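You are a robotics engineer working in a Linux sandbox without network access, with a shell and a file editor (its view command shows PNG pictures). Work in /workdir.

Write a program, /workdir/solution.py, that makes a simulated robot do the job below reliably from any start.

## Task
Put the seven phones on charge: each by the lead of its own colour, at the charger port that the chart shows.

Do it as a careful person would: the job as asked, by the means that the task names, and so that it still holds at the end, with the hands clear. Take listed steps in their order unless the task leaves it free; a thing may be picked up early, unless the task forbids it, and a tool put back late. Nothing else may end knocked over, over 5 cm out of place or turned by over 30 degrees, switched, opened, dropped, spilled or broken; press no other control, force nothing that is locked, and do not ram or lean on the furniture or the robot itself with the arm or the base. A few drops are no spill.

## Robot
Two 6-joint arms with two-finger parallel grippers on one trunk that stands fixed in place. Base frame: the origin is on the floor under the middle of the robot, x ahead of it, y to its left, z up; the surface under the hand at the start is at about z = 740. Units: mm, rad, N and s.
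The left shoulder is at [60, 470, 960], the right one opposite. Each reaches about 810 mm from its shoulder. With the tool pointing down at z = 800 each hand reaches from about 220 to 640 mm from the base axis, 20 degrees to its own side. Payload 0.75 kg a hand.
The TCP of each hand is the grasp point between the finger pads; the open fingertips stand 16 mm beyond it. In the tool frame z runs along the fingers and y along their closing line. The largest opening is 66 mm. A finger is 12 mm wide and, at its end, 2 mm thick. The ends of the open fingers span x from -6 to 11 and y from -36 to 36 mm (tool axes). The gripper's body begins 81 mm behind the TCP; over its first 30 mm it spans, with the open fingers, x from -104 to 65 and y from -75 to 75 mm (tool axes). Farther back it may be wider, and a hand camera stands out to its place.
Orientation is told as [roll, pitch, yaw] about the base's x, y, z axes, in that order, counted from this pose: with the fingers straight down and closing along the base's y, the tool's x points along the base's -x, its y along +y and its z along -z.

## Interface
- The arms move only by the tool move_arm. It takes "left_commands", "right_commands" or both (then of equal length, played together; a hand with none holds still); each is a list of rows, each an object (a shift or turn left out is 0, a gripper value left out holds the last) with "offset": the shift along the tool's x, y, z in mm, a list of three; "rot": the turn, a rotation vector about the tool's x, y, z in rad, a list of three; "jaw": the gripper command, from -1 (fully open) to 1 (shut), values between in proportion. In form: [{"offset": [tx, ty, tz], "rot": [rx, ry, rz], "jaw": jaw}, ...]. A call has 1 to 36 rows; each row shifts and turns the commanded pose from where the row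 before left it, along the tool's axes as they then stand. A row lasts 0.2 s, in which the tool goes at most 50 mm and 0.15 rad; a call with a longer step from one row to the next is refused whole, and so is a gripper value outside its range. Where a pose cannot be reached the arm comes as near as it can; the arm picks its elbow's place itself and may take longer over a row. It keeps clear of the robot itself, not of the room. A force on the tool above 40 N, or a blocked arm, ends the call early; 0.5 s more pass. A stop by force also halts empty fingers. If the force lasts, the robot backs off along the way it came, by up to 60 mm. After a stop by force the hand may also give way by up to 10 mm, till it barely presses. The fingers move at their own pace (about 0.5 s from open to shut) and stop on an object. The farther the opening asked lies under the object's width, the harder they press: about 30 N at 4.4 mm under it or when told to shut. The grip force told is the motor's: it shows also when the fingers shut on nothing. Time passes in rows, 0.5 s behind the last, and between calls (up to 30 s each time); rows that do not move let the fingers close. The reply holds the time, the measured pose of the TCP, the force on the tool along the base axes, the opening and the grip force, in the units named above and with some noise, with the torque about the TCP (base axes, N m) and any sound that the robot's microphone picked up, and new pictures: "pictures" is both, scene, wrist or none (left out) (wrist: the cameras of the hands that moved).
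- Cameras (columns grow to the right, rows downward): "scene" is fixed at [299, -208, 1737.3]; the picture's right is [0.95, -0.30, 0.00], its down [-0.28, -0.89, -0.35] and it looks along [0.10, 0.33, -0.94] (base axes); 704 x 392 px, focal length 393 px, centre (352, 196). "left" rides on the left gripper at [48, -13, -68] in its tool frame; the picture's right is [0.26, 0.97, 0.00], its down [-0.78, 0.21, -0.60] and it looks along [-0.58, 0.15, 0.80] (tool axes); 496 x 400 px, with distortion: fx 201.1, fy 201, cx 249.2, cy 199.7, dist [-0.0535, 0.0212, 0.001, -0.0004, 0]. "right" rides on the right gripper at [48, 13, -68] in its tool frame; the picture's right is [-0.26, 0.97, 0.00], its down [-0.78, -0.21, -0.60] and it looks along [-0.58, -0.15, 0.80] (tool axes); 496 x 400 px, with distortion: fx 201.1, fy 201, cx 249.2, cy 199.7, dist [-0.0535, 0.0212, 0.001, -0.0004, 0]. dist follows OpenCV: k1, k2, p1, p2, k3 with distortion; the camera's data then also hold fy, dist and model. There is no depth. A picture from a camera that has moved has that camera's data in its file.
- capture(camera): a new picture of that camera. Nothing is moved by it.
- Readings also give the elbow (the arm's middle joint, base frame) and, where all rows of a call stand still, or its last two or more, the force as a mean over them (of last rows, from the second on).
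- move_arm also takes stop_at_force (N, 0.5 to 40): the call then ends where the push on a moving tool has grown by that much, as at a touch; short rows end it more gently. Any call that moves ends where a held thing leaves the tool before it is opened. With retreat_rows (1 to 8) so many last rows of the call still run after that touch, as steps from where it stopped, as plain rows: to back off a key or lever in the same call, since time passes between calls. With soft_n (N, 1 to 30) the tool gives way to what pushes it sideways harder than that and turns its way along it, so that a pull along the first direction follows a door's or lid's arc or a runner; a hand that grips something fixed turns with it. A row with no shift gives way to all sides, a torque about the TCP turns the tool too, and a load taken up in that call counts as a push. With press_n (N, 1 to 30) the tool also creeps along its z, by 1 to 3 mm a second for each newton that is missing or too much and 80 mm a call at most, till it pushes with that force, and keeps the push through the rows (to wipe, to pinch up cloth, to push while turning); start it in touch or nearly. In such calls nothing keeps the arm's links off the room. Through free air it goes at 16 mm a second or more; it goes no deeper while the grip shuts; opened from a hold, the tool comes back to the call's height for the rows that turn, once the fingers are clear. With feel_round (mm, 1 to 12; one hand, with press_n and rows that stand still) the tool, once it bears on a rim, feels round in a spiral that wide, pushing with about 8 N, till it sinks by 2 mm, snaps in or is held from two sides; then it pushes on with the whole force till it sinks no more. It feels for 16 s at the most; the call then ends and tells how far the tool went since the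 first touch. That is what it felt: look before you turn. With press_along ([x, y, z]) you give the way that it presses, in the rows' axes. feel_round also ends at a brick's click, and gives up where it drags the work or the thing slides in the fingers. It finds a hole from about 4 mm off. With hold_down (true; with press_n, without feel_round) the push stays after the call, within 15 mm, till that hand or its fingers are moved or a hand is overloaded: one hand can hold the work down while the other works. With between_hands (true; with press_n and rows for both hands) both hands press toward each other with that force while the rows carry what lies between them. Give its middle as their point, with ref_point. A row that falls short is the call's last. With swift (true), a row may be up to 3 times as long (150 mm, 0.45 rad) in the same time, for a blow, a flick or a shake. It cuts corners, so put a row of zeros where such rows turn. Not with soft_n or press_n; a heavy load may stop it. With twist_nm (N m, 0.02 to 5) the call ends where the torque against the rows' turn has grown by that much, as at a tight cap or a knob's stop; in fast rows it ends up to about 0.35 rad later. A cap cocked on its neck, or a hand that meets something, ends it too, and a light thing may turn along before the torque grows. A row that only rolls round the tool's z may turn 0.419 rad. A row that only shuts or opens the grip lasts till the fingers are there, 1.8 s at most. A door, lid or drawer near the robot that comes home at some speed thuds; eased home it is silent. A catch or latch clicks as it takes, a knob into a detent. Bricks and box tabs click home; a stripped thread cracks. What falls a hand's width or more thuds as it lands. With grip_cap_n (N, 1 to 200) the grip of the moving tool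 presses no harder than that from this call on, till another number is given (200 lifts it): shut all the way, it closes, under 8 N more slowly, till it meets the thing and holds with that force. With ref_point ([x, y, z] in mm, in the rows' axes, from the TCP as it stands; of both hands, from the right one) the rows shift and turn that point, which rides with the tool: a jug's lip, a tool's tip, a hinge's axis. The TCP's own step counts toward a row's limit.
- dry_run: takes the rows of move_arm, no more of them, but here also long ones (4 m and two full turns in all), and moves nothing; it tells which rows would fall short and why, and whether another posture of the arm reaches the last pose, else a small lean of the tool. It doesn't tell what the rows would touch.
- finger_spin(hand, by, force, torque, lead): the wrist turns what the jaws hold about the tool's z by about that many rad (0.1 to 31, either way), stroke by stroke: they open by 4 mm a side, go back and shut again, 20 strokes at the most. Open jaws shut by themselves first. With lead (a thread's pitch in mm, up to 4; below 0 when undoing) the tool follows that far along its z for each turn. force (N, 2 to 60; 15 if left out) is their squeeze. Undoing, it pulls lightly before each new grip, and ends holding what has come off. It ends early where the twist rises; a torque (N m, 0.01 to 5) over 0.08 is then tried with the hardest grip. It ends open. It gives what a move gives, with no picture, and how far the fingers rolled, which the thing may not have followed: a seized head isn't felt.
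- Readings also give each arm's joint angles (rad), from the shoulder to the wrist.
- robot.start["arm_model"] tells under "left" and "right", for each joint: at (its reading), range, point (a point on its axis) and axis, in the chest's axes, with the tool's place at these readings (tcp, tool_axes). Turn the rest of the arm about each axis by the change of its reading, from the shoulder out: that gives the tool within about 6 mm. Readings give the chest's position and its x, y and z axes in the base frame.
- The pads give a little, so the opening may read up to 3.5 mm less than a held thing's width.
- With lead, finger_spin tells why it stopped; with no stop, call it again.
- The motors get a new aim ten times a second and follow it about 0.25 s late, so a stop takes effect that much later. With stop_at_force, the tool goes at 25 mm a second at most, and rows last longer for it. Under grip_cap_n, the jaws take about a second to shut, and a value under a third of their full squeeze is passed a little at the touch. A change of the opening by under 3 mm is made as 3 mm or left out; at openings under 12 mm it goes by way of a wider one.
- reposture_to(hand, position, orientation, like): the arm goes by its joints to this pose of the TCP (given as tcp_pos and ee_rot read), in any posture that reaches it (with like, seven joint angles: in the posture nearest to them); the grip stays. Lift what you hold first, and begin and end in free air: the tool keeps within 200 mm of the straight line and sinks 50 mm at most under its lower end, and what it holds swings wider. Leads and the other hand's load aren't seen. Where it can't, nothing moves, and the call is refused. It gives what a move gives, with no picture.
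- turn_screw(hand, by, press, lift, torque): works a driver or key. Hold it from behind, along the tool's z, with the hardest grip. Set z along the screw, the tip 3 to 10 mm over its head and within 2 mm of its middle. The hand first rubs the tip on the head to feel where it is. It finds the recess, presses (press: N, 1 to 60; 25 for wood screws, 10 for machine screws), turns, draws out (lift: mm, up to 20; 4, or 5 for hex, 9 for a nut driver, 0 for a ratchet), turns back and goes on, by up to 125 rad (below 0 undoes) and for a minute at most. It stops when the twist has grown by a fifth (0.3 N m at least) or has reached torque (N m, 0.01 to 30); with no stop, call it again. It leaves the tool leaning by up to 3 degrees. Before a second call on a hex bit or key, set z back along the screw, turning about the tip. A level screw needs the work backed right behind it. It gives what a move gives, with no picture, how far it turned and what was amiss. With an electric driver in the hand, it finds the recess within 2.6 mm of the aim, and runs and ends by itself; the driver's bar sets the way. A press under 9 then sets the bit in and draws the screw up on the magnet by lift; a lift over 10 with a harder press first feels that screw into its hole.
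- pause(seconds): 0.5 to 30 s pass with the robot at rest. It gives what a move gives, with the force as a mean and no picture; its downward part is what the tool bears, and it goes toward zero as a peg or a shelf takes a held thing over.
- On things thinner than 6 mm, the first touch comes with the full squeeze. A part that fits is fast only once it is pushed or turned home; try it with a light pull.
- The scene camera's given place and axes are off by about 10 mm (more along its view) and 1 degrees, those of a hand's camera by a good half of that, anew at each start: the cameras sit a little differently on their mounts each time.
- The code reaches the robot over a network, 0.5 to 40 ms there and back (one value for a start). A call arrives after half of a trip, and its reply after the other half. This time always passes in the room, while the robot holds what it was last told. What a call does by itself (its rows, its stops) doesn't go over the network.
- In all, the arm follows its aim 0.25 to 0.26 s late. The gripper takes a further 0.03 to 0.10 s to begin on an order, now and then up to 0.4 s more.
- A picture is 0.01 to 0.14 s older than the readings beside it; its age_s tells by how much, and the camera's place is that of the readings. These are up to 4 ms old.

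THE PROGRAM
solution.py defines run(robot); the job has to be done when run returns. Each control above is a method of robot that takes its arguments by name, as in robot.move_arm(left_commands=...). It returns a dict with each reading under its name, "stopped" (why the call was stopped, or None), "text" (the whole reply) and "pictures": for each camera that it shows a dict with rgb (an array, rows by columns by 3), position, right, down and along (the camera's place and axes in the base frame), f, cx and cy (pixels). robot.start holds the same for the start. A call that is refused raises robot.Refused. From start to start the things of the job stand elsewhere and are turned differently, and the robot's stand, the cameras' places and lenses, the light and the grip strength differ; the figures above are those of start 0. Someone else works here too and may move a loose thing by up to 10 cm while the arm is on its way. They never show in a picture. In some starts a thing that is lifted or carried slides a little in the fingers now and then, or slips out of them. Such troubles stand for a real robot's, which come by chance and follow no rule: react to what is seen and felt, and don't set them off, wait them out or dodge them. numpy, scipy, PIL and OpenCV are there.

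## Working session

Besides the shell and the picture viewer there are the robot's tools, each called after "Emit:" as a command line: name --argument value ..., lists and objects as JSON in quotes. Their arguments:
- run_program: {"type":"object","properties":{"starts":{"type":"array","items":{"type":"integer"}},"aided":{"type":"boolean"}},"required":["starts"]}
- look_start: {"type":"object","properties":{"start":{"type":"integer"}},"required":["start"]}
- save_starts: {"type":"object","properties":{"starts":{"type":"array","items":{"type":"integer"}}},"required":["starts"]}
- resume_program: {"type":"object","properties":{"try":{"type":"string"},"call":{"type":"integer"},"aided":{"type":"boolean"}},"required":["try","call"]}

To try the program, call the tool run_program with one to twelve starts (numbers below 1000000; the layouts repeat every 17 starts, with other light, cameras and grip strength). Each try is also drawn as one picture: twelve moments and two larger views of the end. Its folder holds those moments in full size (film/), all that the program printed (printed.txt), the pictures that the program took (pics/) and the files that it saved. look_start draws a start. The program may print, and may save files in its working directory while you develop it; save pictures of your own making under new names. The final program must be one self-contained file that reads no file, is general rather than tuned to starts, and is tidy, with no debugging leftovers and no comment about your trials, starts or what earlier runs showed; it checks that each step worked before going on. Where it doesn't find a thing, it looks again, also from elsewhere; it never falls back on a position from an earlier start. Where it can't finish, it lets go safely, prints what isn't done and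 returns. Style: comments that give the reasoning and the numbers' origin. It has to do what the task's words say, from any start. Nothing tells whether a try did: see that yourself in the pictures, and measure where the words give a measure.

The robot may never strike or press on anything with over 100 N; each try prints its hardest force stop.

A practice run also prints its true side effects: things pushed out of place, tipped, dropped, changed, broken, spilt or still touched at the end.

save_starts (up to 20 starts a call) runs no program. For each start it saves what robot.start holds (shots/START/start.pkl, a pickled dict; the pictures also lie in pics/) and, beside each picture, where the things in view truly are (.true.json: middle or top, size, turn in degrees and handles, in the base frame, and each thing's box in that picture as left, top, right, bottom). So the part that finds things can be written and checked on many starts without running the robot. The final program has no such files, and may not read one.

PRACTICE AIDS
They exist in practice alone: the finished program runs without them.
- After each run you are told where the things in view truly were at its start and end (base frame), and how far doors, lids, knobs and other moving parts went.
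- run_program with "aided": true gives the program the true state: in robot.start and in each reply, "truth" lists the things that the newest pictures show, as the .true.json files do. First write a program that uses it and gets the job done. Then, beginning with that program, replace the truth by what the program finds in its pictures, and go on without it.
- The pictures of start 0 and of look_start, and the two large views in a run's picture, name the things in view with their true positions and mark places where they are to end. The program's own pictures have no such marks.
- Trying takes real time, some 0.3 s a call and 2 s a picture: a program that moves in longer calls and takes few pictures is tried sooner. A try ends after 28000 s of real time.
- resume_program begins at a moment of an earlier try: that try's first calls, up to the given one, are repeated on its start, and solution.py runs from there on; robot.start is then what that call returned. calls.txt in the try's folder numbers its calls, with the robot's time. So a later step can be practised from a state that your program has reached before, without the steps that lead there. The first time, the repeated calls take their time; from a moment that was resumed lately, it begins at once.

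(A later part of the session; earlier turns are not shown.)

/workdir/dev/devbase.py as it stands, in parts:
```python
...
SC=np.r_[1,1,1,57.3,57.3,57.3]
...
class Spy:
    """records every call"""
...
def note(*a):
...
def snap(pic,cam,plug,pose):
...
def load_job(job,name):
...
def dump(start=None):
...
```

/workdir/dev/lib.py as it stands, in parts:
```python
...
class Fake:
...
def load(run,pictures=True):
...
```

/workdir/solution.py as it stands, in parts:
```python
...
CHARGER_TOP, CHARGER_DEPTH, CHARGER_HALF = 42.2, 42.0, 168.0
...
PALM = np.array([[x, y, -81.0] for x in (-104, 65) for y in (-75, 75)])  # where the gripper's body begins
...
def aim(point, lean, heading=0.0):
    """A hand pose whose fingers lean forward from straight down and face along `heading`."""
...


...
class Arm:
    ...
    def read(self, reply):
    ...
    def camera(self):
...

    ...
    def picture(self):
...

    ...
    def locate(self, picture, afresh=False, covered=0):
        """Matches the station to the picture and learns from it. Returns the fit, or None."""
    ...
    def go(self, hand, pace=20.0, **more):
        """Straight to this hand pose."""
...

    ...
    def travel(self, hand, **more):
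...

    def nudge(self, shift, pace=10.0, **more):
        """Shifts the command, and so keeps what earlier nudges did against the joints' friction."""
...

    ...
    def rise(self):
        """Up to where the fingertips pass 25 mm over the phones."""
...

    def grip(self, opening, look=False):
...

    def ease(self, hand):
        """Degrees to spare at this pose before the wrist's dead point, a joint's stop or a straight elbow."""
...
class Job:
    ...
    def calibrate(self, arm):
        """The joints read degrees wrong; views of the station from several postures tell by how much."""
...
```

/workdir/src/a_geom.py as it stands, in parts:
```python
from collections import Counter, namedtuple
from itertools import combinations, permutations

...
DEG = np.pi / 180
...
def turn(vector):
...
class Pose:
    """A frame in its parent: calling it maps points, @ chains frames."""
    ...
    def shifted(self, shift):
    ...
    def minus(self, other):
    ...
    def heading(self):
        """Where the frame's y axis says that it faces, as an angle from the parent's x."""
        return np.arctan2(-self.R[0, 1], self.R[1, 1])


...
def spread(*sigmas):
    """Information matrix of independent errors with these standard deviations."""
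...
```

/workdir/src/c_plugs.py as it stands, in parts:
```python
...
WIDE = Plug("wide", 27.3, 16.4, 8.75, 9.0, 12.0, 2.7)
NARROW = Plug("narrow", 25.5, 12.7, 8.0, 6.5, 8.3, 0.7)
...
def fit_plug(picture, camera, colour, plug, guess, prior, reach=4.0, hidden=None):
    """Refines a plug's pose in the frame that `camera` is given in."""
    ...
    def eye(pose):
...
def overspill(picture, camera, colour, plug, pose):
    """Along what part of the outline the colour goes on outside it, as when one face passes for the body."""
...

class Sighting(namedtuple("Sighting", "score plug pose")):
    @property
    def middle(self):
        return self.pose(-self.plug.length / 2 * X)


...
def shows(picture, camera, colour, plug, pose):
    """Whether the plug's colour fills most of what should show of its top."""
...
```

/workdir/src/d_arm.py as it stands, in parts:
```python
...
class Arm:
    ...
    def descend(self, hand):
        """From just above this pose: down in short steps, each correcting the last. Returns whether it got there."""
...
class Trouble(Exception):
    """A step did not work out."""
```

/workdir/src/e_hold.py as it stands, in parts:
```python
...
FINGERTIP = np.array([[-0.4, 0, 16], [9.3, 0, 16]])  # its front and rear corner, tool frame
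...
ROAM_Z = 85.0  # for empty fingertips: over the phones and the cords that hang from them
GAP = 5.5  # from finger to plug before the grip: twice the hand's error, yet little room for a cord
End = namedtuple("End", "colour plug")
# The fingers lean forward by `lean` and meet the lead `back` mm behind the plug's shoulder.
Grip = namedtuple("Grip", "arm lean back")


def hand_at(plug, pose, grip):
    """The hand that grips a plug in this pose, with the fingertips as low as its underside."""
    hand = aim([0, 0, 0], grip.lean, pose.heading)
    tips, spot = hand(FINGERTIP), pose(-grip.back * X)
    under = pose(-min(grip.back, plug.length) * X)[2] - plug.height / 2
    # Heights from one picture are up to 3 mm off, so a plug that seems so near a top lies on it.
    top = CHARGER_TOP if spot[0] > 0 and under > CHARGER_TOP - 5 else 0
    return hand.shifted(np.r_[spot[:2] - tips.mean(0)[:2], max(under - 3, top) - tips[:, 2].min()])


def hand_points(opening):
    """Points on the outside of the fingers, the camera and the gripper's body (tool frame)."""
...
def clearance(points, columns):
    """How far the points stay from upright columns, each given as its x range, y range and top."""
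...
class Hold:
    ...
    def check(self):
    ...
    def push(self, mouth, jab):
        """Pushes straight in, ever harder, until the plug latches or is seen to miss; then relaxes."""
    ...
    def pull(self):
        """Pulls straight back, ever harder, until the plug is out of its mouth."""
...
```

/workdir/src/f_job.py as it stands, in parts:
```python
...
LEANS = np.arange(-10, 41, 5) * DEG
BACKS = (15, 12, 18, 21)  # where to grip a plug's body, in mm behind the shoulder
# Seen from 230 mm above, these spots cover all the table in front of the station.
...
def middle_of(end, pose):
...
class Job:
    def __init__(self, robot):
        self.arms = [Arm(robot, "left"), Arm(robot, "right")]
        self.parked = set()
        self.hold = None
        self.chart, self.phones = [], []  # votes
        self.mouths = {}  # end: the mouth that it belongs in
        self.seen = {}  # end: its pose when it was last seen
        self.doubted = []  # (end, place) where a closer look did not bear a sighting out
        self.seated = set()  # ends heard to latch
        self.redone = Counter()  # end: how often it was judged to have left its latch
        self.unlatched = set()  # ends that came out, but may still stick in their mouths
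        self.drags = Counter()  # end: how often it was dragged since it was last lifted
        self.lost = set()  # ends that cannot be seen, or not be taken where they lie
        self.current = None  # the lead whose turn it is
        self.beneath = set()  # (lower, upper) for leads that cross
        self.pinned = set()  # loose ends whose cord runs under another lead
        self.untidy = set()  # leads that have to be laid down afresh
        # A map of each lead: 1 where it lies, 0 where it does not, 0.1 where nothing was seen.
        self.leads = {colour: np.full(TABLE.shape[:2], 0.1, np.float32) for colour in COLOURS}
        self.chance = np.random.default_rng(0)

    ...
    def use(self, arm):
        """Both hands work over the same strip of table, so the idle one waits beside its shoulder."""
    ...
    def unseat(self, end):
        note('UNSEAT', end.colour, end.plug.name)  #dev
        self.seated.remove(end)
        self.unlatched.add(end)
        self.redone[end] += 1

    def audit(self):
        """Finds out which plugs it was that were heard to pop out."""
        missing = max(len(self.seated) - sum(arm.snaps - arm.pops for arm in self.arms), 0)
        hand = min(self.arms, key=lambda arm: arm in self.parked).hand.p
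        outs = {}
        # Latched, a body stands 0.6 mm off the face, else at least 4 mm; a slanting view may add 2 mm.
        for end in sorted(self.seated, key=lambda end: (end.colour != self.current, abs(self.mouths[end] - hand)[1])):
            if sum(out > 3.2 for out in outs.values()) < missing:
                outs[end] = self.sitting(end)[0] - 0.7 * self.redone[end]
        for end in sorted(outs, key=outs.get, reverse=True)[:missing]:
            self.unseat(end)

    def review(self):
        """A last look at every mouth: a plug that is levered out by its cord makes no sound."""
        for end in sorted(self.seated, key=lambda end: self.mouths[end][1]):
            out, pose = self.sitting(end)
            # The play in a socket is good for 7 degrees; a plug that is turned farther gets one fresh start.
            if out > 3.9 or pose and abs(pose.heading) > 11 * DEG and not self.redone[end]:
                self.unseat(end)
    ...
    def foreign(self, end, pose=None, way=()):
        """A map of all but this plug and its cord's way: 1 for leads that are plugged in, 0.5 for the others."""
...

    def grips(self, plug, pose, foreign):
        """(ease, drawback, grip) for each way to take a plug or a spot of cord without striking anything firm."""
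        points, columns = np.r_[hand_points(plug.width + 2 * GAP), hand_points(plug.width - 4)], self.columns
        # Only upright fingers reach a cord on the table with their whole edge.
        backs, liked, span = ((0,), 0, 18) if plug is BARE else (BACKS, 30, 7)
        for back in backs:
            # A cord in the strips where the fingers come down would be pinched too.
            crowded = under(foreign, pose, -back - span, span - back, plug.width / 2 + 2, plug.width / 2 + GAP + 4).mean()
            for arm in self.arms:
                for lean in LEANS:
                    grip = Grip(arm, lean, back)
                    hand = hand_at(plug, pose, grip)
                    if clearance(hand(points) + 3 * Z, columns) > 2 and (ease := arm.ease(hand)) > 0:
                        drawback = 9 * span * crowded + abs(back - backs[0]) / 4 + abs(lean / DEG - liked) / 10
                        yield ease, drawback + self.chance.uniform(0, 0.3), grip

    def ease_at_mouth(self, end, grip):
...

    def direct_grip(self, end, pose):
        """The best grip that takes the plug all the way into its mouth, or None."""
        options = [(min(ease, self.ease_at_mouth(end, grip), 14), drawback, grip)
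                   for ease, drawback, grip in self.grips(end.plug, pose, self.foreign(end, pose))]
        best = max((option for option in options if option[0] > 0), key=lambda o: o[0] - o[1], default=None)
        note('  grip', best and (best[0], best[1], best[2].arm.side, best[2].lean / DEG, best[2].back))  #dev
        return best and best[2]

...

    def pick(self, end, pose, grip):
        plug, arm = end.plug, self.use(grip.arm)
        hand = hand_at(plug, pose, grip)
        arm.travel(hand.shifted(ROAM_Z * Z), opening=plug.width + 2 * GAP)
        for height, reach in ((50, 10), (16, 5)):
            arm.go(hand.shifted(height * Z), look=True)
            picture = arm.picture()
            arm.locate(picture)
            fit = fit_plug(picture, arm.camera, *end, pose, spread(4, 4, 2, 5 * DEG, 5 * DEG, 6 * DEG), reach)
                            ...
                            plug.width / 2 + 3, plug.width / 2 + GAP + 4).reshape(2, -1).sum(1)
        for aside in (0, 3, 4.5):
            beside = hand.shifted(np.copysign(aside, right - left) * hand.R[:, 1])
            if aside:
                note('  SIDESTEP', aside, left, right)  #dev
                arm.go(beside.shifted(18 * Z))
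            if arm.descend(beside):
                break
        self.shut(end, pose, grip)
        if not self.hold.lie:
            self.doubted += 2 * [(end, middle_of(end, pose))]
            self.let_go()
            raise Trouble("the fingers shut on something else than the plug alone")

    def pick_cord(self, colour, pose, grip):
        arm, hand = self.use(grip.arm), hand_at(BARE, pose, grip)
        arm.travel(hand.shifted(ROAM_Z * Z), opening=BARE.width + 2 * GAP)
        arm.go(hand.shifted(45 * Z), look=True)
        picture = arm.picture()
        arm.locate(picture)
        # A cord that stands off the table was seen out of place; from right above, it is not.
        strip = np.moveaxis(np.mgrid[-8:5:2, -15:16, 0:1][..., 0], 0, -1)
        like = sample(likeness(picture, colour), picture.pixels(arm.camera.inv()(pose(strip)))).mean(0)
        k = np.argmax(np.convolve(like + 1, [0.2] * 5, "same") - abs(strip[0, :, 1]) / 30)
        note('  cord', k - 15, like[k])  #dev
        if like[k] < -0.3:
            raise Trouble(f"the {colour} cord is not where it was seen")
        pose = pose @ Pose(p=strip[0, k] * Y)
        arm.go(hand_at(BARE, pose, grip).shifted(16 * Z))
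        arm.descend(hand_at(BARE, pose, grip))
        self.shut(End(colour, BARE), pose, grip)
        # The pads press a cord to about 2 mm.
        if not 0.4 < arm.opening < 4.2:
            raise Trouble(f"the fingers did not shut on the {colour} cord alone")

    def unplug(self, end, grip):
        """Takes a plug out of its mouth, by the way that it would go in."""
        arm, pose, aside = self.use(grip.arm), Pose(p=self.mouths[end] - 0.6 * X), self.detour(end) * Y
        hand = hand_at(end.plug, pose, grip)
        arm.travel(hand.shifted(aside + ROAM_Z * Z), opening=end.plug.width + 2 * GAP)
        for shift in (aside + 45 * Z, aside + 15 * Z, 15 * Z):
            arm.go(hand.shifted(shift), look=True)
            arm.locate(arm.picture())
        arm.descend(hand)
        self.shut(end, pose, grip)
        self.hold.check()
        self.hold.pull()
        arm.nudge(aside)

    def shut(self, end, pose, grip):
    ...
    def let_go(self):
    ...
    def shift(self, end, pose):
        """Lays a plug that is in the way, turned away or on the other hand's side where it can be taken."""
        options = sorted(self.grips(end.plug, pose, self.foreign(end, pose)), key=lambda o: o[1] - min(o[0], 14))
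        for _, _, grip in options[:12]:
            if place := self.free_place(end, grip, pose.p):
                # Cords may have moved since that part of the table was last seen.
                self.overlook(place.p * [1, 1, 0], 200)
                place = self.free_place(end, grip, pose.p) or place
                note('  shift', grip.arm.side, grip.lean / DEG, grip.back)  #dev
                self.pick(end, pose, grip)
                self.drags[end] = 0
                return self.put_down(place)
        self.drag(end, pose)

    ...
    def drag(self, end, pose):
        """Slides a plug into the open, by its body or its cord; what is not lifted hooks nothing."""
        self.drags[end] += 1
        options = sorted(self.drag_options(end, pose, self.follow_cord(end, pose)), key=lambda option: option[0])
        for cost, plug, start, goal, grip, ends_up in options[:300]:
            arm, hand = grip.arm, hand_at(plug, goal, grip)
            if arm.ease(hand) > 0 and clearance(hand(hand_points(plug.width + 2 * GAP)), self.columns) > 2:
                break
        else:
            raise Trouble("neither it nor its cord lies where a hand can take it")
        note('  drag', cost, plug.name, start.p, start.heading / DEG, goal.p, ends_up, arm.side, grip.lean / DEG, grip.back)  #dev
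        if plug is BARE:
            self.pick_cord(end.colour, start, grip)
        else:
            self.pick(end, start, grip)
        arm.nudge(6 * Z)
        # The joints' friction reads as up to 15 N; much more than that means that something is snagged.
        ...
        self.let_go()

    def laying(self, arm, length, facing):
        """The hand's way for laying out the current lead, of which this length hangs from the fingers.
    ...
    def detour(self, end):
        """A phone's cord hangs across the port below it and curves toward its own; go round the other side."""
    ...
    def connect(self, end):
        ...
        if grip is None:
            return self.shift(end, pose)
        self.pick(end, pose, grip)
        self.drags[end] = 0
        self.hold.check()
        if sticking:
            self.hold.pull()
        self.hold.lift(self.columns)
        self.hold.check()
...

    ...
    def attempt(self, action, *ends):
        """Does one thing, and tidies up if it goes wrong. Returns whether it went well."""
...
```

```bash
cd /workdir; grep -H "sitting" runs/033_*/notes.txt runs/031_*/notes.txt | sed 's/\[ */[/' | awk '{x=$6; sub(/\[/,"",x); if (x+0<-1.5 && x+0>-3.9 && $5>0.6) print}' | cut -c6-170
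```

```text
033_start104/notes.txt:#794   sitting blue narrow 0.93 [-1.52  0.06  0.23 -1.44  2.82 -1.14] ([550.0, 6.0, 795.0] -91.00 91)
033_start108/notes.txt:#789   sitting blue narrow 0.90 [-2.21  0.15  0.53  0.82  5.19 -0.38] ([550.0, 6.0, 796.0] -90.00 87)
033_start110/notes.txt:#832   sitting blue narrow 0.96 [-1.8   0.05  0.31  0.29  1.77 -0.21] ([550.0, 6.0, 795.0] -90.00 91)
033_start114/notes.txt:#819   sitting purple narrow 0.87 [-2.16  0.02  0.3   0.18  1.85  1.21] None
033_start114/notes.txt:#826   sitting blue wide 0.67 [-2.31 -0.61  0.35 -0.39  1.78  5.37] ([498.0, 138.0, 760.0] -84.00 90)
033_start117/notes.txt:#931   sitting purple narrow 0.90 [-1.52  0.04  0.47  0.27  1.17  2.07] None
033_start117/notes.txt:#934   sitting blue narrow 0.93 [-2.56  0.39  0.48 -0.32  3.07 -1.63] ([550.0, 7.0, 796.0] -92.00 90)
033_start120/notes.txt:#675   sitting blue narrow 0.93 [-1.55 -0.07  0.25  0.58  3.52 -0.9 ] ([550.0, 6.0, 795.0] -91.00 90)
033_start124/notes.txt:#978   sitting blue narrow 0.94 [-2.05  0.08  0.41 -0.16  1.34  0.77] ([550.0, 6.0, 795.0] -89.00 92)
033_start124/notes.txt:#981   sitting yellow narrow 0.99 [-1.55  0.    0.81 -0.07  2.28  1.18] ([550.0, 90.0, 795.0] -88.00 92)
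033_start125/notes.txt:#770   sitting blue narrow 0.94 [-2.14  0.22  0.3   0.19  1.55 -1.6 ] ([550.0, 6.0, 795.0] -92.00 91)
031_start103/notes.txt:#732   sitting yellow narrow 0.99 [-1.57  0.08  0.7   0.42  1.17  0.87] ([550.0, 90.0, 795.0] -89.00 91)
031_start104/notes.txt:#761   sitting blue narrow 0.96 [-1.51  0.01  0.2  -0.69  1.32 -1.69] ([550.0, 6.0, 795.0] -92.00 91)
031_start115/notes.txt:#801   sitting blue narrow 1.00 [-1.51  0.14  0.29 -0.27  0.85 -1.87] ([550.0, 6.0, 795.0] -92.00 91)
031_start115/notes.txt:#806   sitting yellow wide 0.98 [-2.25 -0.2   0.27  0.07  1.43  2.63] ([499.0, 135.0, 760.0] -87.00 91)
031_start127/notes.txt:#792   sitting blue narrow 0.84 [-2.12  0.14  0.47  1.63  4.04  0.86] ([550.0, 6.0, 796.0] -89.00 89)
031_start127/notes.txt:#799   sitting yellow wide 0.96 [-1.52 -0.16  0.52 -1.41  1.77 -0.4 ] ([500.0, 136.0, 760.0] -91.00 91)
031_start13/notes.txt:#945   sitting blue narrow 0.93 [-2.42  0.19  0.35 -0.52  3.24 -2.26] ([550.0, 7.0, 795.0] -93.00 91)
031_start13/notes.txt:#950   sitting yellow wide 1.00 [-2.09  0.27  0.25  0.62  0.68 -1.75] ([499.0, 137.0, 760.0] -92.00 91)
031_start23/notes.txt:#808   sitting blue narrow 0.96 [-1.81  0.03  0.38 -0.06 -0.12 -0.74] ([550.0, 6.0, 795.0] -91.00 93)
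```

```bash
cd /workdir; cp -r src old/src_033b; python - <<'EOF'
import re
def sub(f,a,b,n=1):
    s=open(f).read();assert s.count(a)>=1,(f,a);assert n==0 or s.count(a)==n,(f,a,s.count(a));open(f,'w').write(s.replace(a,b))
sub('src/a_geom.py','''        """Where the frame's y axis says that it faces, as an angle from the parent's x."""
        return np.arctan2(-self.R[0, 1], self.R[1, 1])
''','''        """Where the frame's x axis points, as an angle from the parent's."""
        return np.arctan2(self.R[1, 0], self.R[0, 0])

    @property
    def roll(self):
        """How far the frame is turned about its own x axis."""
        return np.arctan2(self.R[2, 1], self.R[2, 2])
''')
sub('src/c_plugs.py','''class Sighting(''','''def fit_lying(picture, camera, colour, plug, guess):
    """Refines the pose of a loose plug, seen from behind; a twisted cord may have rolled it any way."""
    level, ray = turn(guess.heading * Z), camera.p - guess.p
    axes = np.kron(np.eye(2), level)
    best = fit_plug(picture, camera, colour, plug, guess, spread(4, 4, 2, 5 * DEG, 5 * DEG, 6 * DEG), 10)
    # The right roll seats nine tenths of the outline; a wrong one, or a plug under a cord, four fifths at most.
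    bar = max(best.share - overspill(picture, camera, colour, plug, best.pose) + 0.08, 0.84)
    for roll in np.array([35, -35, 65, -65, 90] if bar < 1 else []) * DEG:
        height = (plug.width * abs(np.sin(roll)) + plug.height * np.cos(roll)) / 2
        rolled = Pose(level @ turn(roll * X), guess.p + ray * (height - guess.p[2]) / ray[2])
        prior = axes @ spread(4, 4, 1.5, 15 * DEG, 5 * DEG, 8 * DEG) @ axes.T
        fit = fit_plug(picture, camera, colour, plug, rolled, prior, 7)
        if (score := fit.share - overspill(picture, camera, colour, plug, fit.pose)) > bar:
            best, bar = fit, score
    # Upside down, a plug is just the same.
    return best._replace(pose=best.pose @ Pose(turn(np.pi * (best.pose.R[2, 2] < 0) * X)))


class Sighting(''')
sub('src/e_hold.py','''# The fingers lean forward by `lean` and meet the lead `back` mm behind the plug's shoulder.
Grip = namedtuple("Grip", "arm lean back")
''','''# The fingers lean forward by `lean` and meet the lead `back` mm behind the plug's shoulder;
# they lean sideways with a rolled plug by as much as `roll`.
Grip = namedtuple("Grip", "arm lean back roll", defaults=[0.0])
''')
sub('src/e_hold.py','''    hand = aim([0, 0, 0], grip.lean, pose.heading)
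    tips, spot = hand(FINGERTIP), pose(-grip.back * X)
    under = pose(-min(grip.back, plug.length) * X)[2] - plug.height / 2
    # Heights from one picture are up to 3 mm off, so a plug that seems so near a top lies on it.
    top = CHARGER_TOP if spot[0] > 0 and under > CHARGER_TOP - 5 else 0
    return hand.shifted(np.r_[spot[:2] - tips.mean(0)[:2], max(under - 3, top) - tips[:, 2].min()])
''','''    hand, roll = aim([0, 0, 0], grip.lean), np.clip(pose.roll, -grip.roll, grip.roll)
    tips, spot = hand(FINGERTIP), pose(-grip.back * X)
    # Heights from one picture are up to 3 mm off, so a plug that seems so near a top lies on it.
    top = CHARGER_TOP if spot[0] > 0 and spot[2] - plug.height / 2 > CHARGER_TOP - 5 else 0
    room = (spot[2] - top - (plug.width / 2 + 2) * abs(np.sin(roll))) / np.cos(roll)
    hand = hand.shifted(-np.r_[tips.mean(0)[:2], tips[:, 2].min() + min(plug.height / 2 + 3, room)])
    return Pose(turn(pose.heading * Z) @ turn(roll * X), spot) @ hand
''')
EOF
cat > dev/e41.py <<'EOF'


def run(robot):
    robot=Spy(robot);job=Job(robot);arm=job.arms[0];job.calibrate(arm)
    for roll,lean in ((0,15),(45,15),(55,15),(62,15),(-45,15),(-55,15),(-62,15),(50,25),(-50,25)):
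        pose=Pose(turn(roll*DEG*X),[-110,SPOT,8]);hand=hand_at(WIDE._replace(width=27),pose,Grip(arm,lean*DEG,15,1.5))
        low=lambda h:h(hand_points(27)[np.r_[0,21,42,63,84,105]])[:,2].min()
        hand=hand.shifted(-low(hand)*Z)
        e=arm.ease(hand);note('roll',roll,lean,e,hand(PALM)[:,2].min(),hand(hand_points(27)[126:154])[:,2].min())
        if e<0: continue
        try:
            arm.travel(hand.shifted(100*Z),opening=27,look=True);arm.locate(arm.picture());arm.go(hand.shifted(40*Z));out=[]
            for k in range(16):
                z=low(arm.hand);arm.nudge(-4*Z);out.append(round(low(arm.hand),1))
                if k>2 and out[-1]>out[-3]-2: break
            note('  lows',out,arm.force,arm.reply['left_ft_torque'])
            robot.capture(camera='scene')
            arm.nudge(100*Z)
        except Trouble as t: note('TROUBLE',t);arm.rise()
    dump(robot.start)
SPOT=150
EOF
cat src/[a-y]_*.py dev/devbase.py dev/e41.py > solution.py; python - <<'EOF'
exec(open('/workdir/dev/lib.py').read())
start,logs=load('033_106');job=Job(Fake(start));load_job(job,'runs/033_start106/job318.pkl')
for roll in (45,-45,55,-55):
  for arm in job.arms:
    print(roll,arm.side,[[round(max(arm.ease(hand_at(NARROW,Pose(turn(roll*DEG*X),[x,y,7]),Grip(arm,15*DEG,15,1.5))),-9)) for y in range(300,-301,-75)] for x in (-60,-180)])
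EOF
```

```text
45 left [[22, 26, 28, 21, -9, -9, -9, -9, -9], [23, 27, 30, 31, 21, -9, -9, -9, -9]]
45 right [[-9, -9, -9, -9, 6, 5, 9, 6, 7], [-9, -9, -9, 0, -6, -7, -8, -7, -4]]
-45 left [[21, 16, 12, 9, 7, 8, 9, 7, -9], [19, 12, 5, -1, -4, -6, -7, -3, 0]]
-45 right [[-9, -9, -9, -9, -9, -9, -9, -9, 8], [-9, -9, -9, -9, -9, -9, -9, 3, 24]]
55 left [[22, 25, 27, 9, -9, -9, -9, -9, -9], [23, 27, 29, 28, 7, -9, -9, -9, -9]]
55 right [[-9, -9, -9, -9, 6, 4, 2, 3, 5], [-9, -9, -9, -6, -9, -9, -8, -6, -3]]
-55 left [[20, 16, 11, 8, 5, 3, 3, 8, -2], [20, 13, 6, 0, -4, -6, -8, -9, -6]]
-55 right [[-9, -9, -9, -9, -9, -9, -9, -9, -9], [-9, -9, -9, -9, -9, -9, -9, -9, 15]]
```

View /workdir/v/layouts.png

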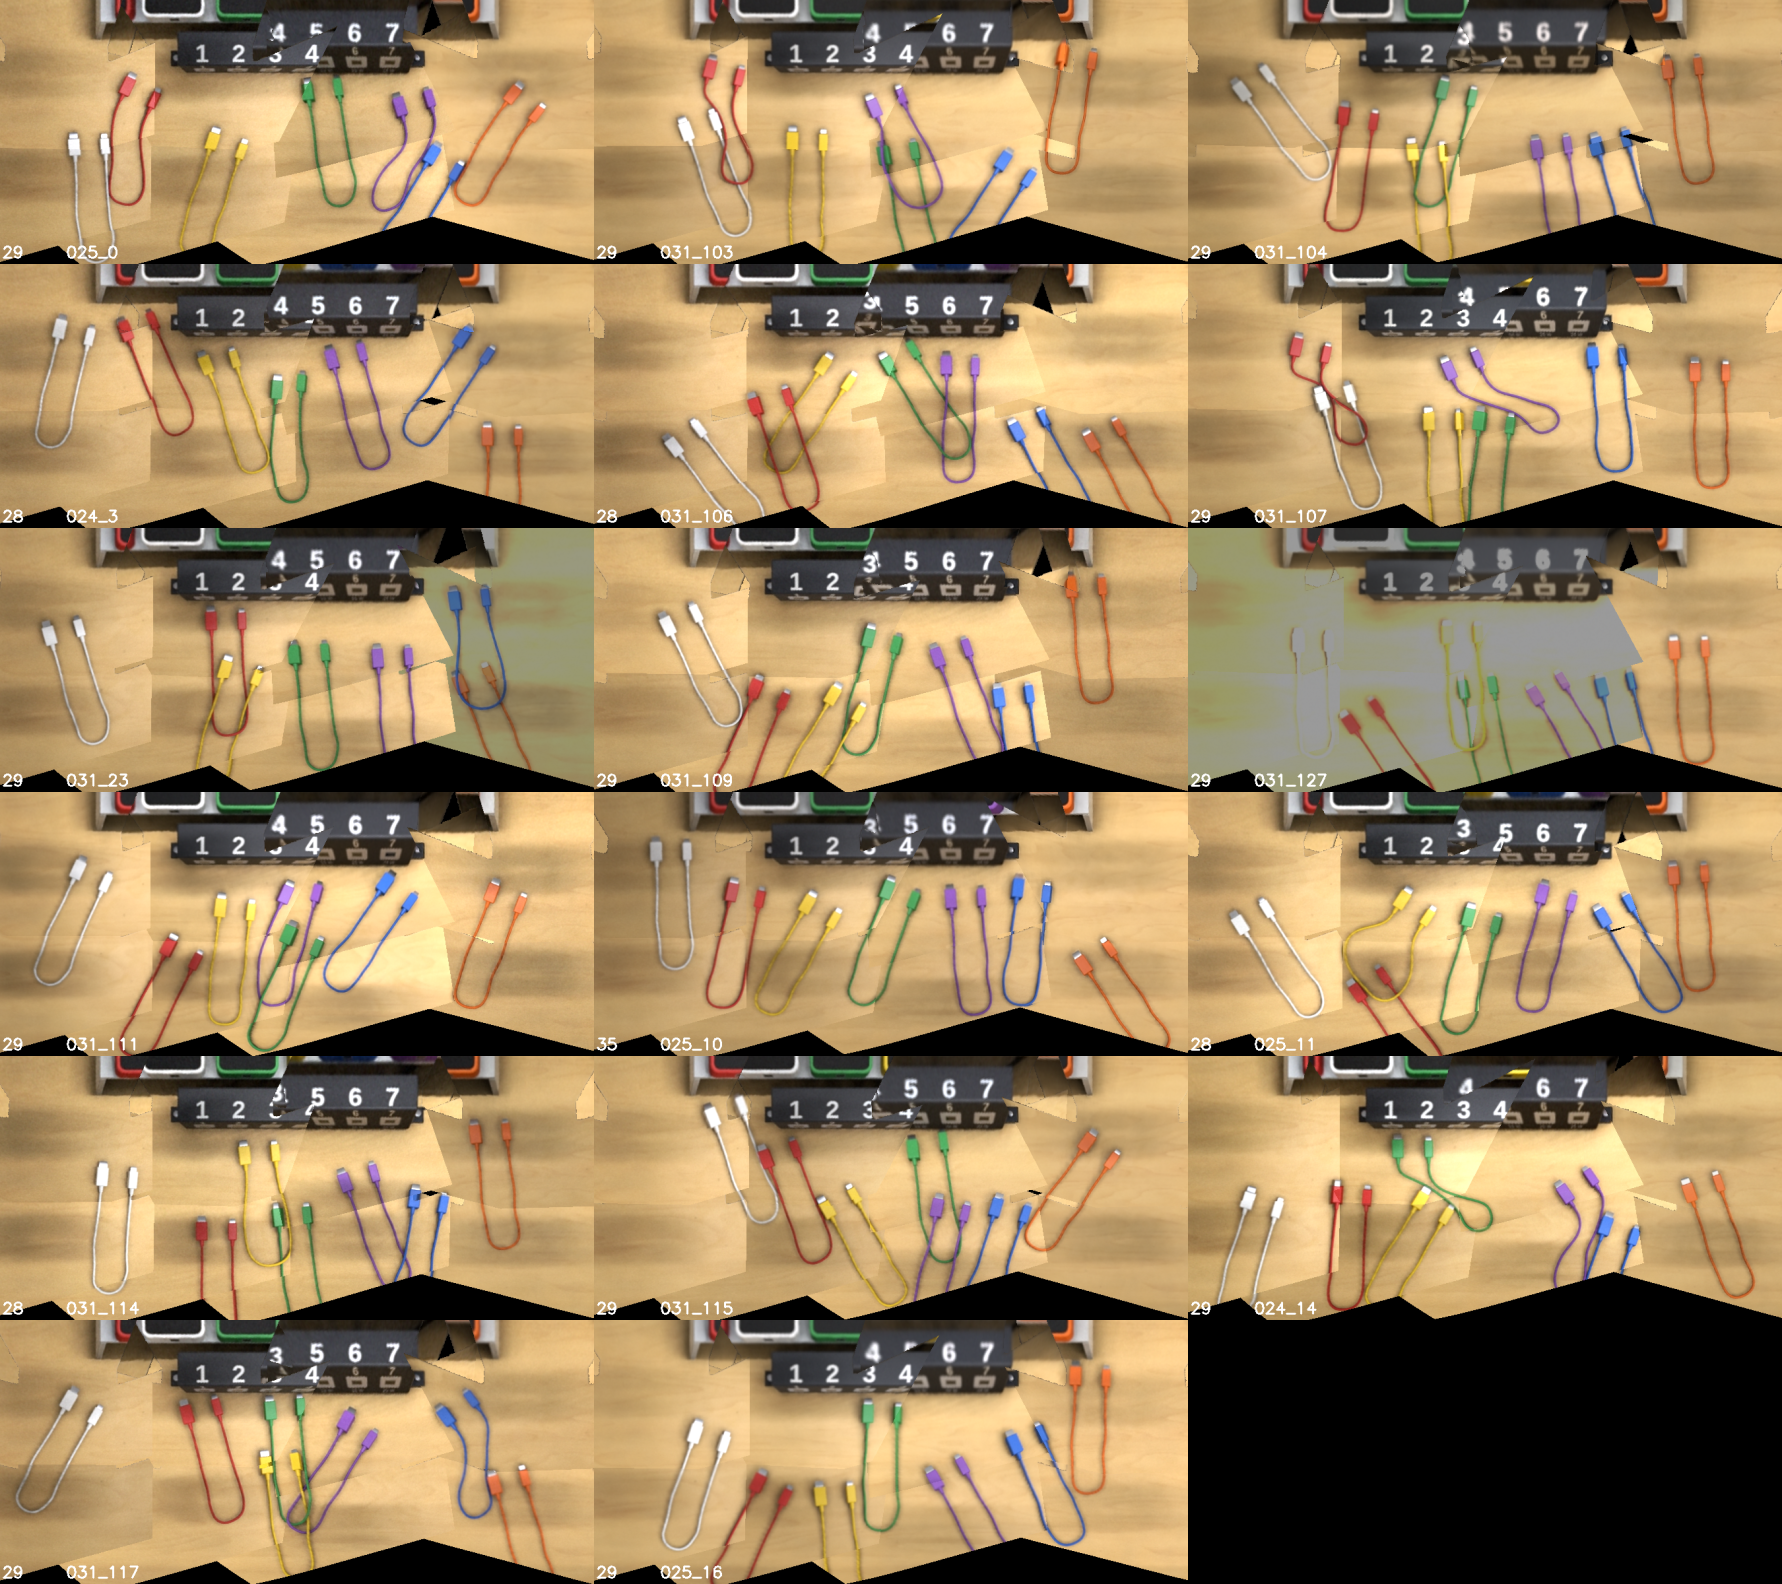

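```bash
cd /workdir; diff -rq src old/src_033b; sed -i 's/\[-110,SPOT,8\]/[-65,SPOT,8]/; s/^SPOT=150/SPOT=175/' dev/e41.py; cat src/[a-y]_*.py dev/devbase.py dev/e41.py > solution.py; python - <<'EOF'
exec(open('/workdir/dev/lib.py').read())
P=hand_points(27);print(len(P),P[[0,21,42,63,84,105,126,153,154]])
EOF
```

```text
Files src/a_geom.py and old/src_033b/a_geom.py differ
Files src/c_plugs.py and old/src_033b/c_plugs.py differ
Files src/e_hold.py and old/src_033b/e_hold.py differ
308 [[  -0.4   15.6   16. ]
 [   4.5   15.6   16. ]
 [   9.3   15.6   16. ]
 [  -0.4  -15.6   16. ]
 [   4.5  -15.6   16. ]
 [   9.3  -15.6   16. ]
 [  35.   -36.   -56. ]
 [  65.    36.   -56. ]
 [-104.   -75.   -81. ]]
```

Emit:
run_program --starts '[16]' --aided true

```text
start 16: the program ran to its end; ended at 241 s after 153 calls; force stops 0; side effects: none; picture: runs/034_start16/film.png
truly, at the start (base frame, mm): red lead middle [271.0, 316.0, 742.0]; wide red plug middle [377.0, 289.0, 744.0], turned -116.0 degrees; narrow red plug middle [355.0, 249.0, 744.0], turned -116.0 degrees; white lead middle [343.0, 397.0, 742.0]; wide white plug middle [453.0, 386.0, 744.0], turned -108.0 degrees; narrow white plug middle [437.0, 343.0, 744.0], turned -108.0 degrees; green lead middle [375.0, 106.0, 742.0]; wide green plug middle [483.0, 126.0, 744.0], turned -91.0 degrees; narrow green plug middle [479.0, 80.0, 744.0], turned -91.0 degrees; yellow lead middle [253.0, 164.0, 742.0]; wide yellow plug middle [357.0, 198.0, 744.0], turned -84.0 degrees; narrow yellow plug middle [360.0, 152.0, 744.0], turned -84.0 degrees; blue lead middle [346.0, -158.0, 742.0]; wide blue plug middle [435.0, -94.0, 744.0], turned -66.0 degrees; narrow blue plug middle [451.0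, -137.0, 744.0], turned -66.0 degrees; purple lead middle [298.0, -48.0, 742.0]
truly, at the end (base frame, mm): red lead middle [271.0, 316.0, 742.0]; wide red plug middle [377.0, 289.0, 744.0], turned -116.0 degrees; narrow red plug middle [355.0, 249.0, 744.0], turned -116.0 degrees; white lead middle [343.0, 397.0, 742.0]; wide white plug middle [453.0, 386.0, 744.0], turned -108.0 degrees; narrow white plug middle [437.0, 343.0, 744.0], turned -108.0 degrees; green lead middle [375.0, 106.0, 742.0]; wide green plug middle [483.0, 126.0, 744.0], turned -91.0 degrees; narrow green plug middle [479.0, 80.0, 744.0], turned -91.0 degrees; yellow lead middle [253.0, 164.0, 742.0]; wide yellow plug middle [357.0, 198.0, 744.0], turned -84.0 degrees; narrow yellow plug middle [360.0, 152.0, 744.0], turned -84.0 degrees; blue lead middle [346.0, -158.0, 742.0]; wide blue plug middle [435.0, -94.0, 744.0], turned -66.0 degrees; narrow blue plug middle [451.0, -137.0, 744.0], turned -66.0 degrees; purple lead middle [298.0, -48.0, 742.0]
```

```bash
cd /workdir; grep -v "cal\|mount" runs/034_start16/notes.txt | cut -c1-200
```

```text
#10 [516.89  93.38 739.93   0.38   0.13  -0.06  -0.06  -1.49  -1.34  -0.79  -0.19   0.1    0.03   0.11  -0.04  -0.    -0.05  -0.06   0.01   0.01   0.    -0.  ]
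#10 roll 0 15 18.97 79.28 55.13
#25   lows [39.5, 36.0, 32.2, 26.7, 24.4, 19.4, 15.4, 11.7, 7.0, 3.6, 1.2, 1.1, 0.9] [-11.   5.  25.] [0.51, 0.46, 0.18]
#27 roll 45 15 27.47 14.06 24.56
#42   lows [38.2, 34.4, 30.7, 27.4, 24.2, 19.6, 14.3, 9.6, 6.0, 2.7, 0.9, 0.5, 0.3] [-11.    7.3  19.5] [-0.1, 0.28, -0.07]
#44 roll 55 15 23.53 -3.19 14.91
#58   lows [37.6, 33.5, 29.1, 26.4, 23.3, 18.0, 14.2, 10.8, 7.3, 2.0, 0.9, 0.5] [-8.4  7.1 13.2] [-0.28, 0.26, -0.21]
#60 roll 62 15 13.61 -15.23 7.87
#72   lows [38.5, 33.9, 29.9, 26.5, 22.1, 18.7, 14.5, 12.1, 12.3, 12.3] [-9.9 11.7 17.4] [-1.39, 0.64, -0.91]
#74 roll -45 15 10.52 14.06 24.56
#88   lows [41.0, 36.6, 31.8, 27.6, 23.0, 17.5, 13.9, 9.6, 6.1, 1.5, 0.8, 0.4] [-15.1  10.2  21.3] [0.31, 0.48, 0.04]
#90 roll -55 15 9.58 -3.19 14.91
#104   lows [38.7, 34.2, 29.6, 26.3, 22.5, 17.9, 14.2, 10.3, 7.1, 2.9, 0.7, 1.4] [-14.6   5.   26. ] [2.64, 1.1, 1.05]
#106 roll -62 15 9.46 -15.23 7.87
#117   lows [37.4, 34.5, 30.9, 26.0, 21.7, 17.8, 14.1, 13.8, 14.6] [-13.4   4.   24. ] [2.44, 1.16, 0.81]
#119 roll 50 25 26.44 -4.13 11.19
#134   lows [38.7, 34.3, 30.5, 26.6, 22.9, 18.4, 14.2, 10.1, 6.4, 2.4, 0.9, 0.6] [-5.5  4.6 11.9] [-0.02, 0.23, -0.08]
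#136 roll -50 25 2.37 -4.13 11.19
#151   lows [38.3, 33.9, 30.4, 26.5, 23.4, 19.3, 15.9, 11.5, 6.9, 2.9, 0.6, 0.1, -0.3] [-18.7  12.5  24.9] [0.32, 0.56, -0.16]
```

```bash
cd /workdir
cat > dev/sub.py <<'EOF'
def sub(f,a,b,n=1):
    f='/workdir/src/'+f;s=open(f).read();assert s.count(a)>=1,(f,a);assert n==0 or s.count(a)==n,(f,a,s.count(a));open(f,'w').write(s.replace(a,b))
EOF
python - <<'EOF'
exec(open('/workdir/dev/sub.py').read())
J='f_job.py'
sub('a_geom.py','from itertools import combinations, permutations','from itertools import combinations, permutations, product')
sub(J,'''BACKS = (15, 12''','''ROLLS = np.array([48, 40, 30, 20, 0]) * DEG  # any more, and the gripper's body would meet the table
BACKS = (15, 12''')
sub(J,'''        self.drags = Counter()''','''        self.mishaps = 0  # with the plug whose turn it is
        self.drags = Counter()''')
sub(J,'''        for back in backs:
            # A cord in the strips''','''        rolls = ROLLS if rolled else [0]
        for back in backs:
            # A cord in the strips''')
sub(J,'''    def grips(self, plug, pose, foreign):
''','''    def grips(self, plug, pose, foreign, rolled=False):
''')
sub(J,'''            for arm in self.arms:
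                for lean in LEANS:
                    grip = Grip(arm, lean, back)
                    hand = hand_at(plug, pose, grip)
                    if clearance(hand(points) + 3 * Z, columns) > 2 and (ease := arm.ease(hand)) > 0:
                        drawback = 9 * span * crowded + abs(back - backs[0]) / 4 + abs(lean / DEG - liked) / 10
                        yield ease, drawback + self.chance.uniform(0, 0.3), grip
''','''            for arm, lean, roll in product(self.arms, LEANS, rolls):
                grip = Grip(arm, lean, back, roll)
                hand = hand_at(plug, pose, grip)
                free = clearance(hand(points) + 3 * Z, columns) > 2 and hand(PALM)[:, 2].min() > 3
                if free and (ease := arm.ease(hand)) > 0:
                    drawback = 9 * span * crowded + abs(back - backs[0]) / 4 + abs(lean / DEG - liked) / 10
                    # Fingers that are 30 degrees off a plug's roll turn it onto its side.
                    drawback += rolled * (max(abs(pose.roll) - roll, 0) / DEG / 6) ** 2
                    # What has gone wrong is not tried again in just the same way.
                    yield ease, drawback + self.chance.uniform(0, 0.3 + 2 * self.mishaps), grip
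''')
sub(J,'''    def direct_grip(self, end, pose):''','''    def direct_grip(self, end, pose, rolled=False):''')
sub(J,'''in self.grips(end.plug, pose, self.foreign(end, pose))]
        best''','''in self.grips(end.plug, pose, self.foreign(end, pose), rolled)]
        best''')
sub(J,"best[2].lean / DEG, best[2].back))  #dev","best[2].lean / DEG, best[2].back, best[2].roll / DEG))  #dev")
a=open('src/'+J).read();i=a.index('    def pick(self, end, pose, grip):');j=a.index('    def pick_cord(')
a=a[:i]+'''    def take_aim(self, end, pose, grip, height):
        """Looks at the plug from this height over the grip; returns its pose."""
        arm = grip.arm
        arm.go(hand_at(end.plug, pose, grip).shifted(height * Z), look=True)
        picture = arm.picture()
        arm.locate(picture)
        if height > 30:
            fit = fit_lying(picture, arm.camera, *end, pose)
        else:
            fit = fit_plug(picture, arm.camera, *end, pose, spread(4, 4, 2, 5 * DEG, 5 * DEG, 6 * DEG), 5)
        note('  aim', fit.share, len(fit.seated), fit.pose.minus(pose) * SC, fit.pose.p, 'roll', fit.pose.roll / DEG)  #dev
        snap(picture, arm.camera, end.plug, fit.pose)  #dev
        if not shows(picture, arm.camera, *end, fit.pose) or np.linalg.norm(fit.pose.p - pose.p) > 15:
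            self.doubted.append((end, middle_of(end, pose)))
            raise Trouble("the plug is not where it was seen")
        if fit.share < 0.45:
            return pose
        self.seen[end] = Pose(turn(fit.pose.heading * Z), fit.pose.p)
        return fit.pose

    def approach(self, end, pose, grip):
        self.use(grip.arm).travel(hand_at(end.plug, pose, grip).shifted(ROAM_Z * Z), opening=end.plug.width + 2 * GAP)
        return self.take_aim(end, pose, grip, 50)

    def pick(self, end, pose, grip):
        """Grips a plug that the hand has approached."""
        plug, arm, pose = end.plug, grip.arm, self.take_aim(end, pose, grip, 16)
        hand = hand_at(plug, pose, grip)
        # In a rolled hand, the lower finger meets the table this much early while it is open.
        early = GAP * abs(hand.R[2, 1])
        # A finger that lands on a neighbour may yet fit in closer to the plug.
        left, right = under(self.foreign(end, pose), pose, -grip.back - 7, 7 - grip.back,
                            plug.width / 2 + 3, plug.width / 2 + GAP + 4).reshape(2, -1).sum(1)
        for aside in (0, 3, 4.5):
            beside = hand.shifted(np.copysign(aside, right - left) * hand.R[:, 1] + early * Z)
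            if aside:
                note('  SIDESTEP', aside, left, right)  #dev
                arm.go(beside.shifted(18 * Z))
            if arm.descend(beside):
                break
        if early:
            # Kept lightly on the table, that finger slides in under the plug's raised edge.
            arm.nudge(-2 * early * Z)
            arm.grip(plug.width + 3)
            note('  scoop', arm.hand.minus(hand) * SC, arm.force)  #dev
        self.shut(end, pose, grip)
        if not self.hold.lie:
            self.doubted += 2 * [(end, middle_of(end, pose))]
            self.let_go()
            raise Trouble("the fingers shut on something else than the plug alone")

'''+a[j:]
open('src/'+J,'w').write(a)
sub(J,'''                self.pick(end, pose, grip)
                self.drags[end] = 0''','''                self.pick(end, self.approach(end, pose, grip), grip)
                self.drags[end] = 0''')
sub(J,"            self.pick(end, start, grip)\n","            self.pick(end, self.approach(end, start, grip), grip)\n")
sub(J,'''            return self.shift(end, pose)
        self.pick(end, pose, grip)
''','''            return self.shift(end, pose)
        pose = self.approach(end, pose, grip)
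        if abs(pose.roll) > 15 * DEG and (rolled := self.direct_grip(end, pose, rolled=True)):
            grip.arm.rise()
            pose, grip = self.approach(end, pose, rolled), rolled
        self.pick(end, pose, grip)
''')
sub(J,'''    def unplug(self, end, grip):
        """Takes a plug out of its mouth, by the way that it would go in."""
''','''    def grip_seated(self, end):
        """The best grip on a plug in its mouth."""
        self.seated.remove(end)  # or it would stand in its own way
        grip = self.direct_grip(end, Pose(p=self.mouths[end]))
        self.seated.add(end)
        if grip is None:
            raise Trouble("no hand can take it")
        return grip

    def pick_seated(self, end, grip):
        """Comes down on a plug in its mouth by the way that it went in."""
''')
sub(J,'''        self.shut(end, pose, grip)
        self.hold.check()
        self.hold.pull()
        arm.nudge(aside)
''','''        self.shut(end, pose, grip)

    def press_home(self, end):
        """A plug that a cord has tugged at may have left its latch unheard; if not, a push does no harm."""
        self.pick_seated(end, self.grip_seated(end))
        if self.hold.lie == "flat":
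            self.hold.push(self.mouths[end], 8)
        self.let_go()
''')
sub(J,'''        self.seated.remove(end)
        try:
            grip = self.direct_grip(end, Pose(p=self.mouths[end]))
            if grip is None:
                raise Trouble("no hand can take it")
            way = self.laying(grip.arm, 330, np.pi)
        finally:
            self.seated.add(end)
        self.unplug(end, grip)
        self.seated.remove(end)
''','''        grip = self.grip_seated(end)
        way = self.laying(grip.arm, 330, np.pi)
        self.pick_seated(end, grip)
        self.hold.check()
        self.hold.pull()
        self.seated.remove(end)
        grip.arm.nudge(self.detour(end) * Y)
''')
sub(J,'''                self.unseat(end)

    def find(''','''                self.unseat(end)
            # Phones' mouths are seen more slantingly than ports, and so a millimetre less exactly.
            elif pose and out > (1.8 if end.plug is WIDE else 2.8):
                note('PRESS', end.colour, end.plug.name)  #dev
                self.attempt(self.press_home, end)
                return self.audit()  #TODO

    def find(''')
EOF
grep -n "TODO" src/f_job.py; sed -n '/def review/,/def find/p' src/f_job.py
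```

```text
295:                return self.audit()  #TODO
    def review(self):
        """A last look at every mouth: a plug that is levered out by its cord makes no sound."""
        for end in sorted(self.seated, key=lambda end: self.mouths[end][1]):
            out, pose = self.sitting(end)
            # The play in a socket is good for 7 degrees; a plug that is turned farther gets one fresh start.
            if out > 3.9 or pose and abs(pose.heading) > 11 * DEG and not self.redone[end]:
                self.unseat(end)
            # Phones' mouths are seen more slantingly than ports, and so a millimetre less exactly.
            elif pose and out > (1.8 if end.plug is WIDE else 2.8):
                note('PRESS', end.colour, end.plug.name)  #dev
                self.attempt(self.press_home, end)
                return self.audit()  #TODO

    def find(self, end):
```

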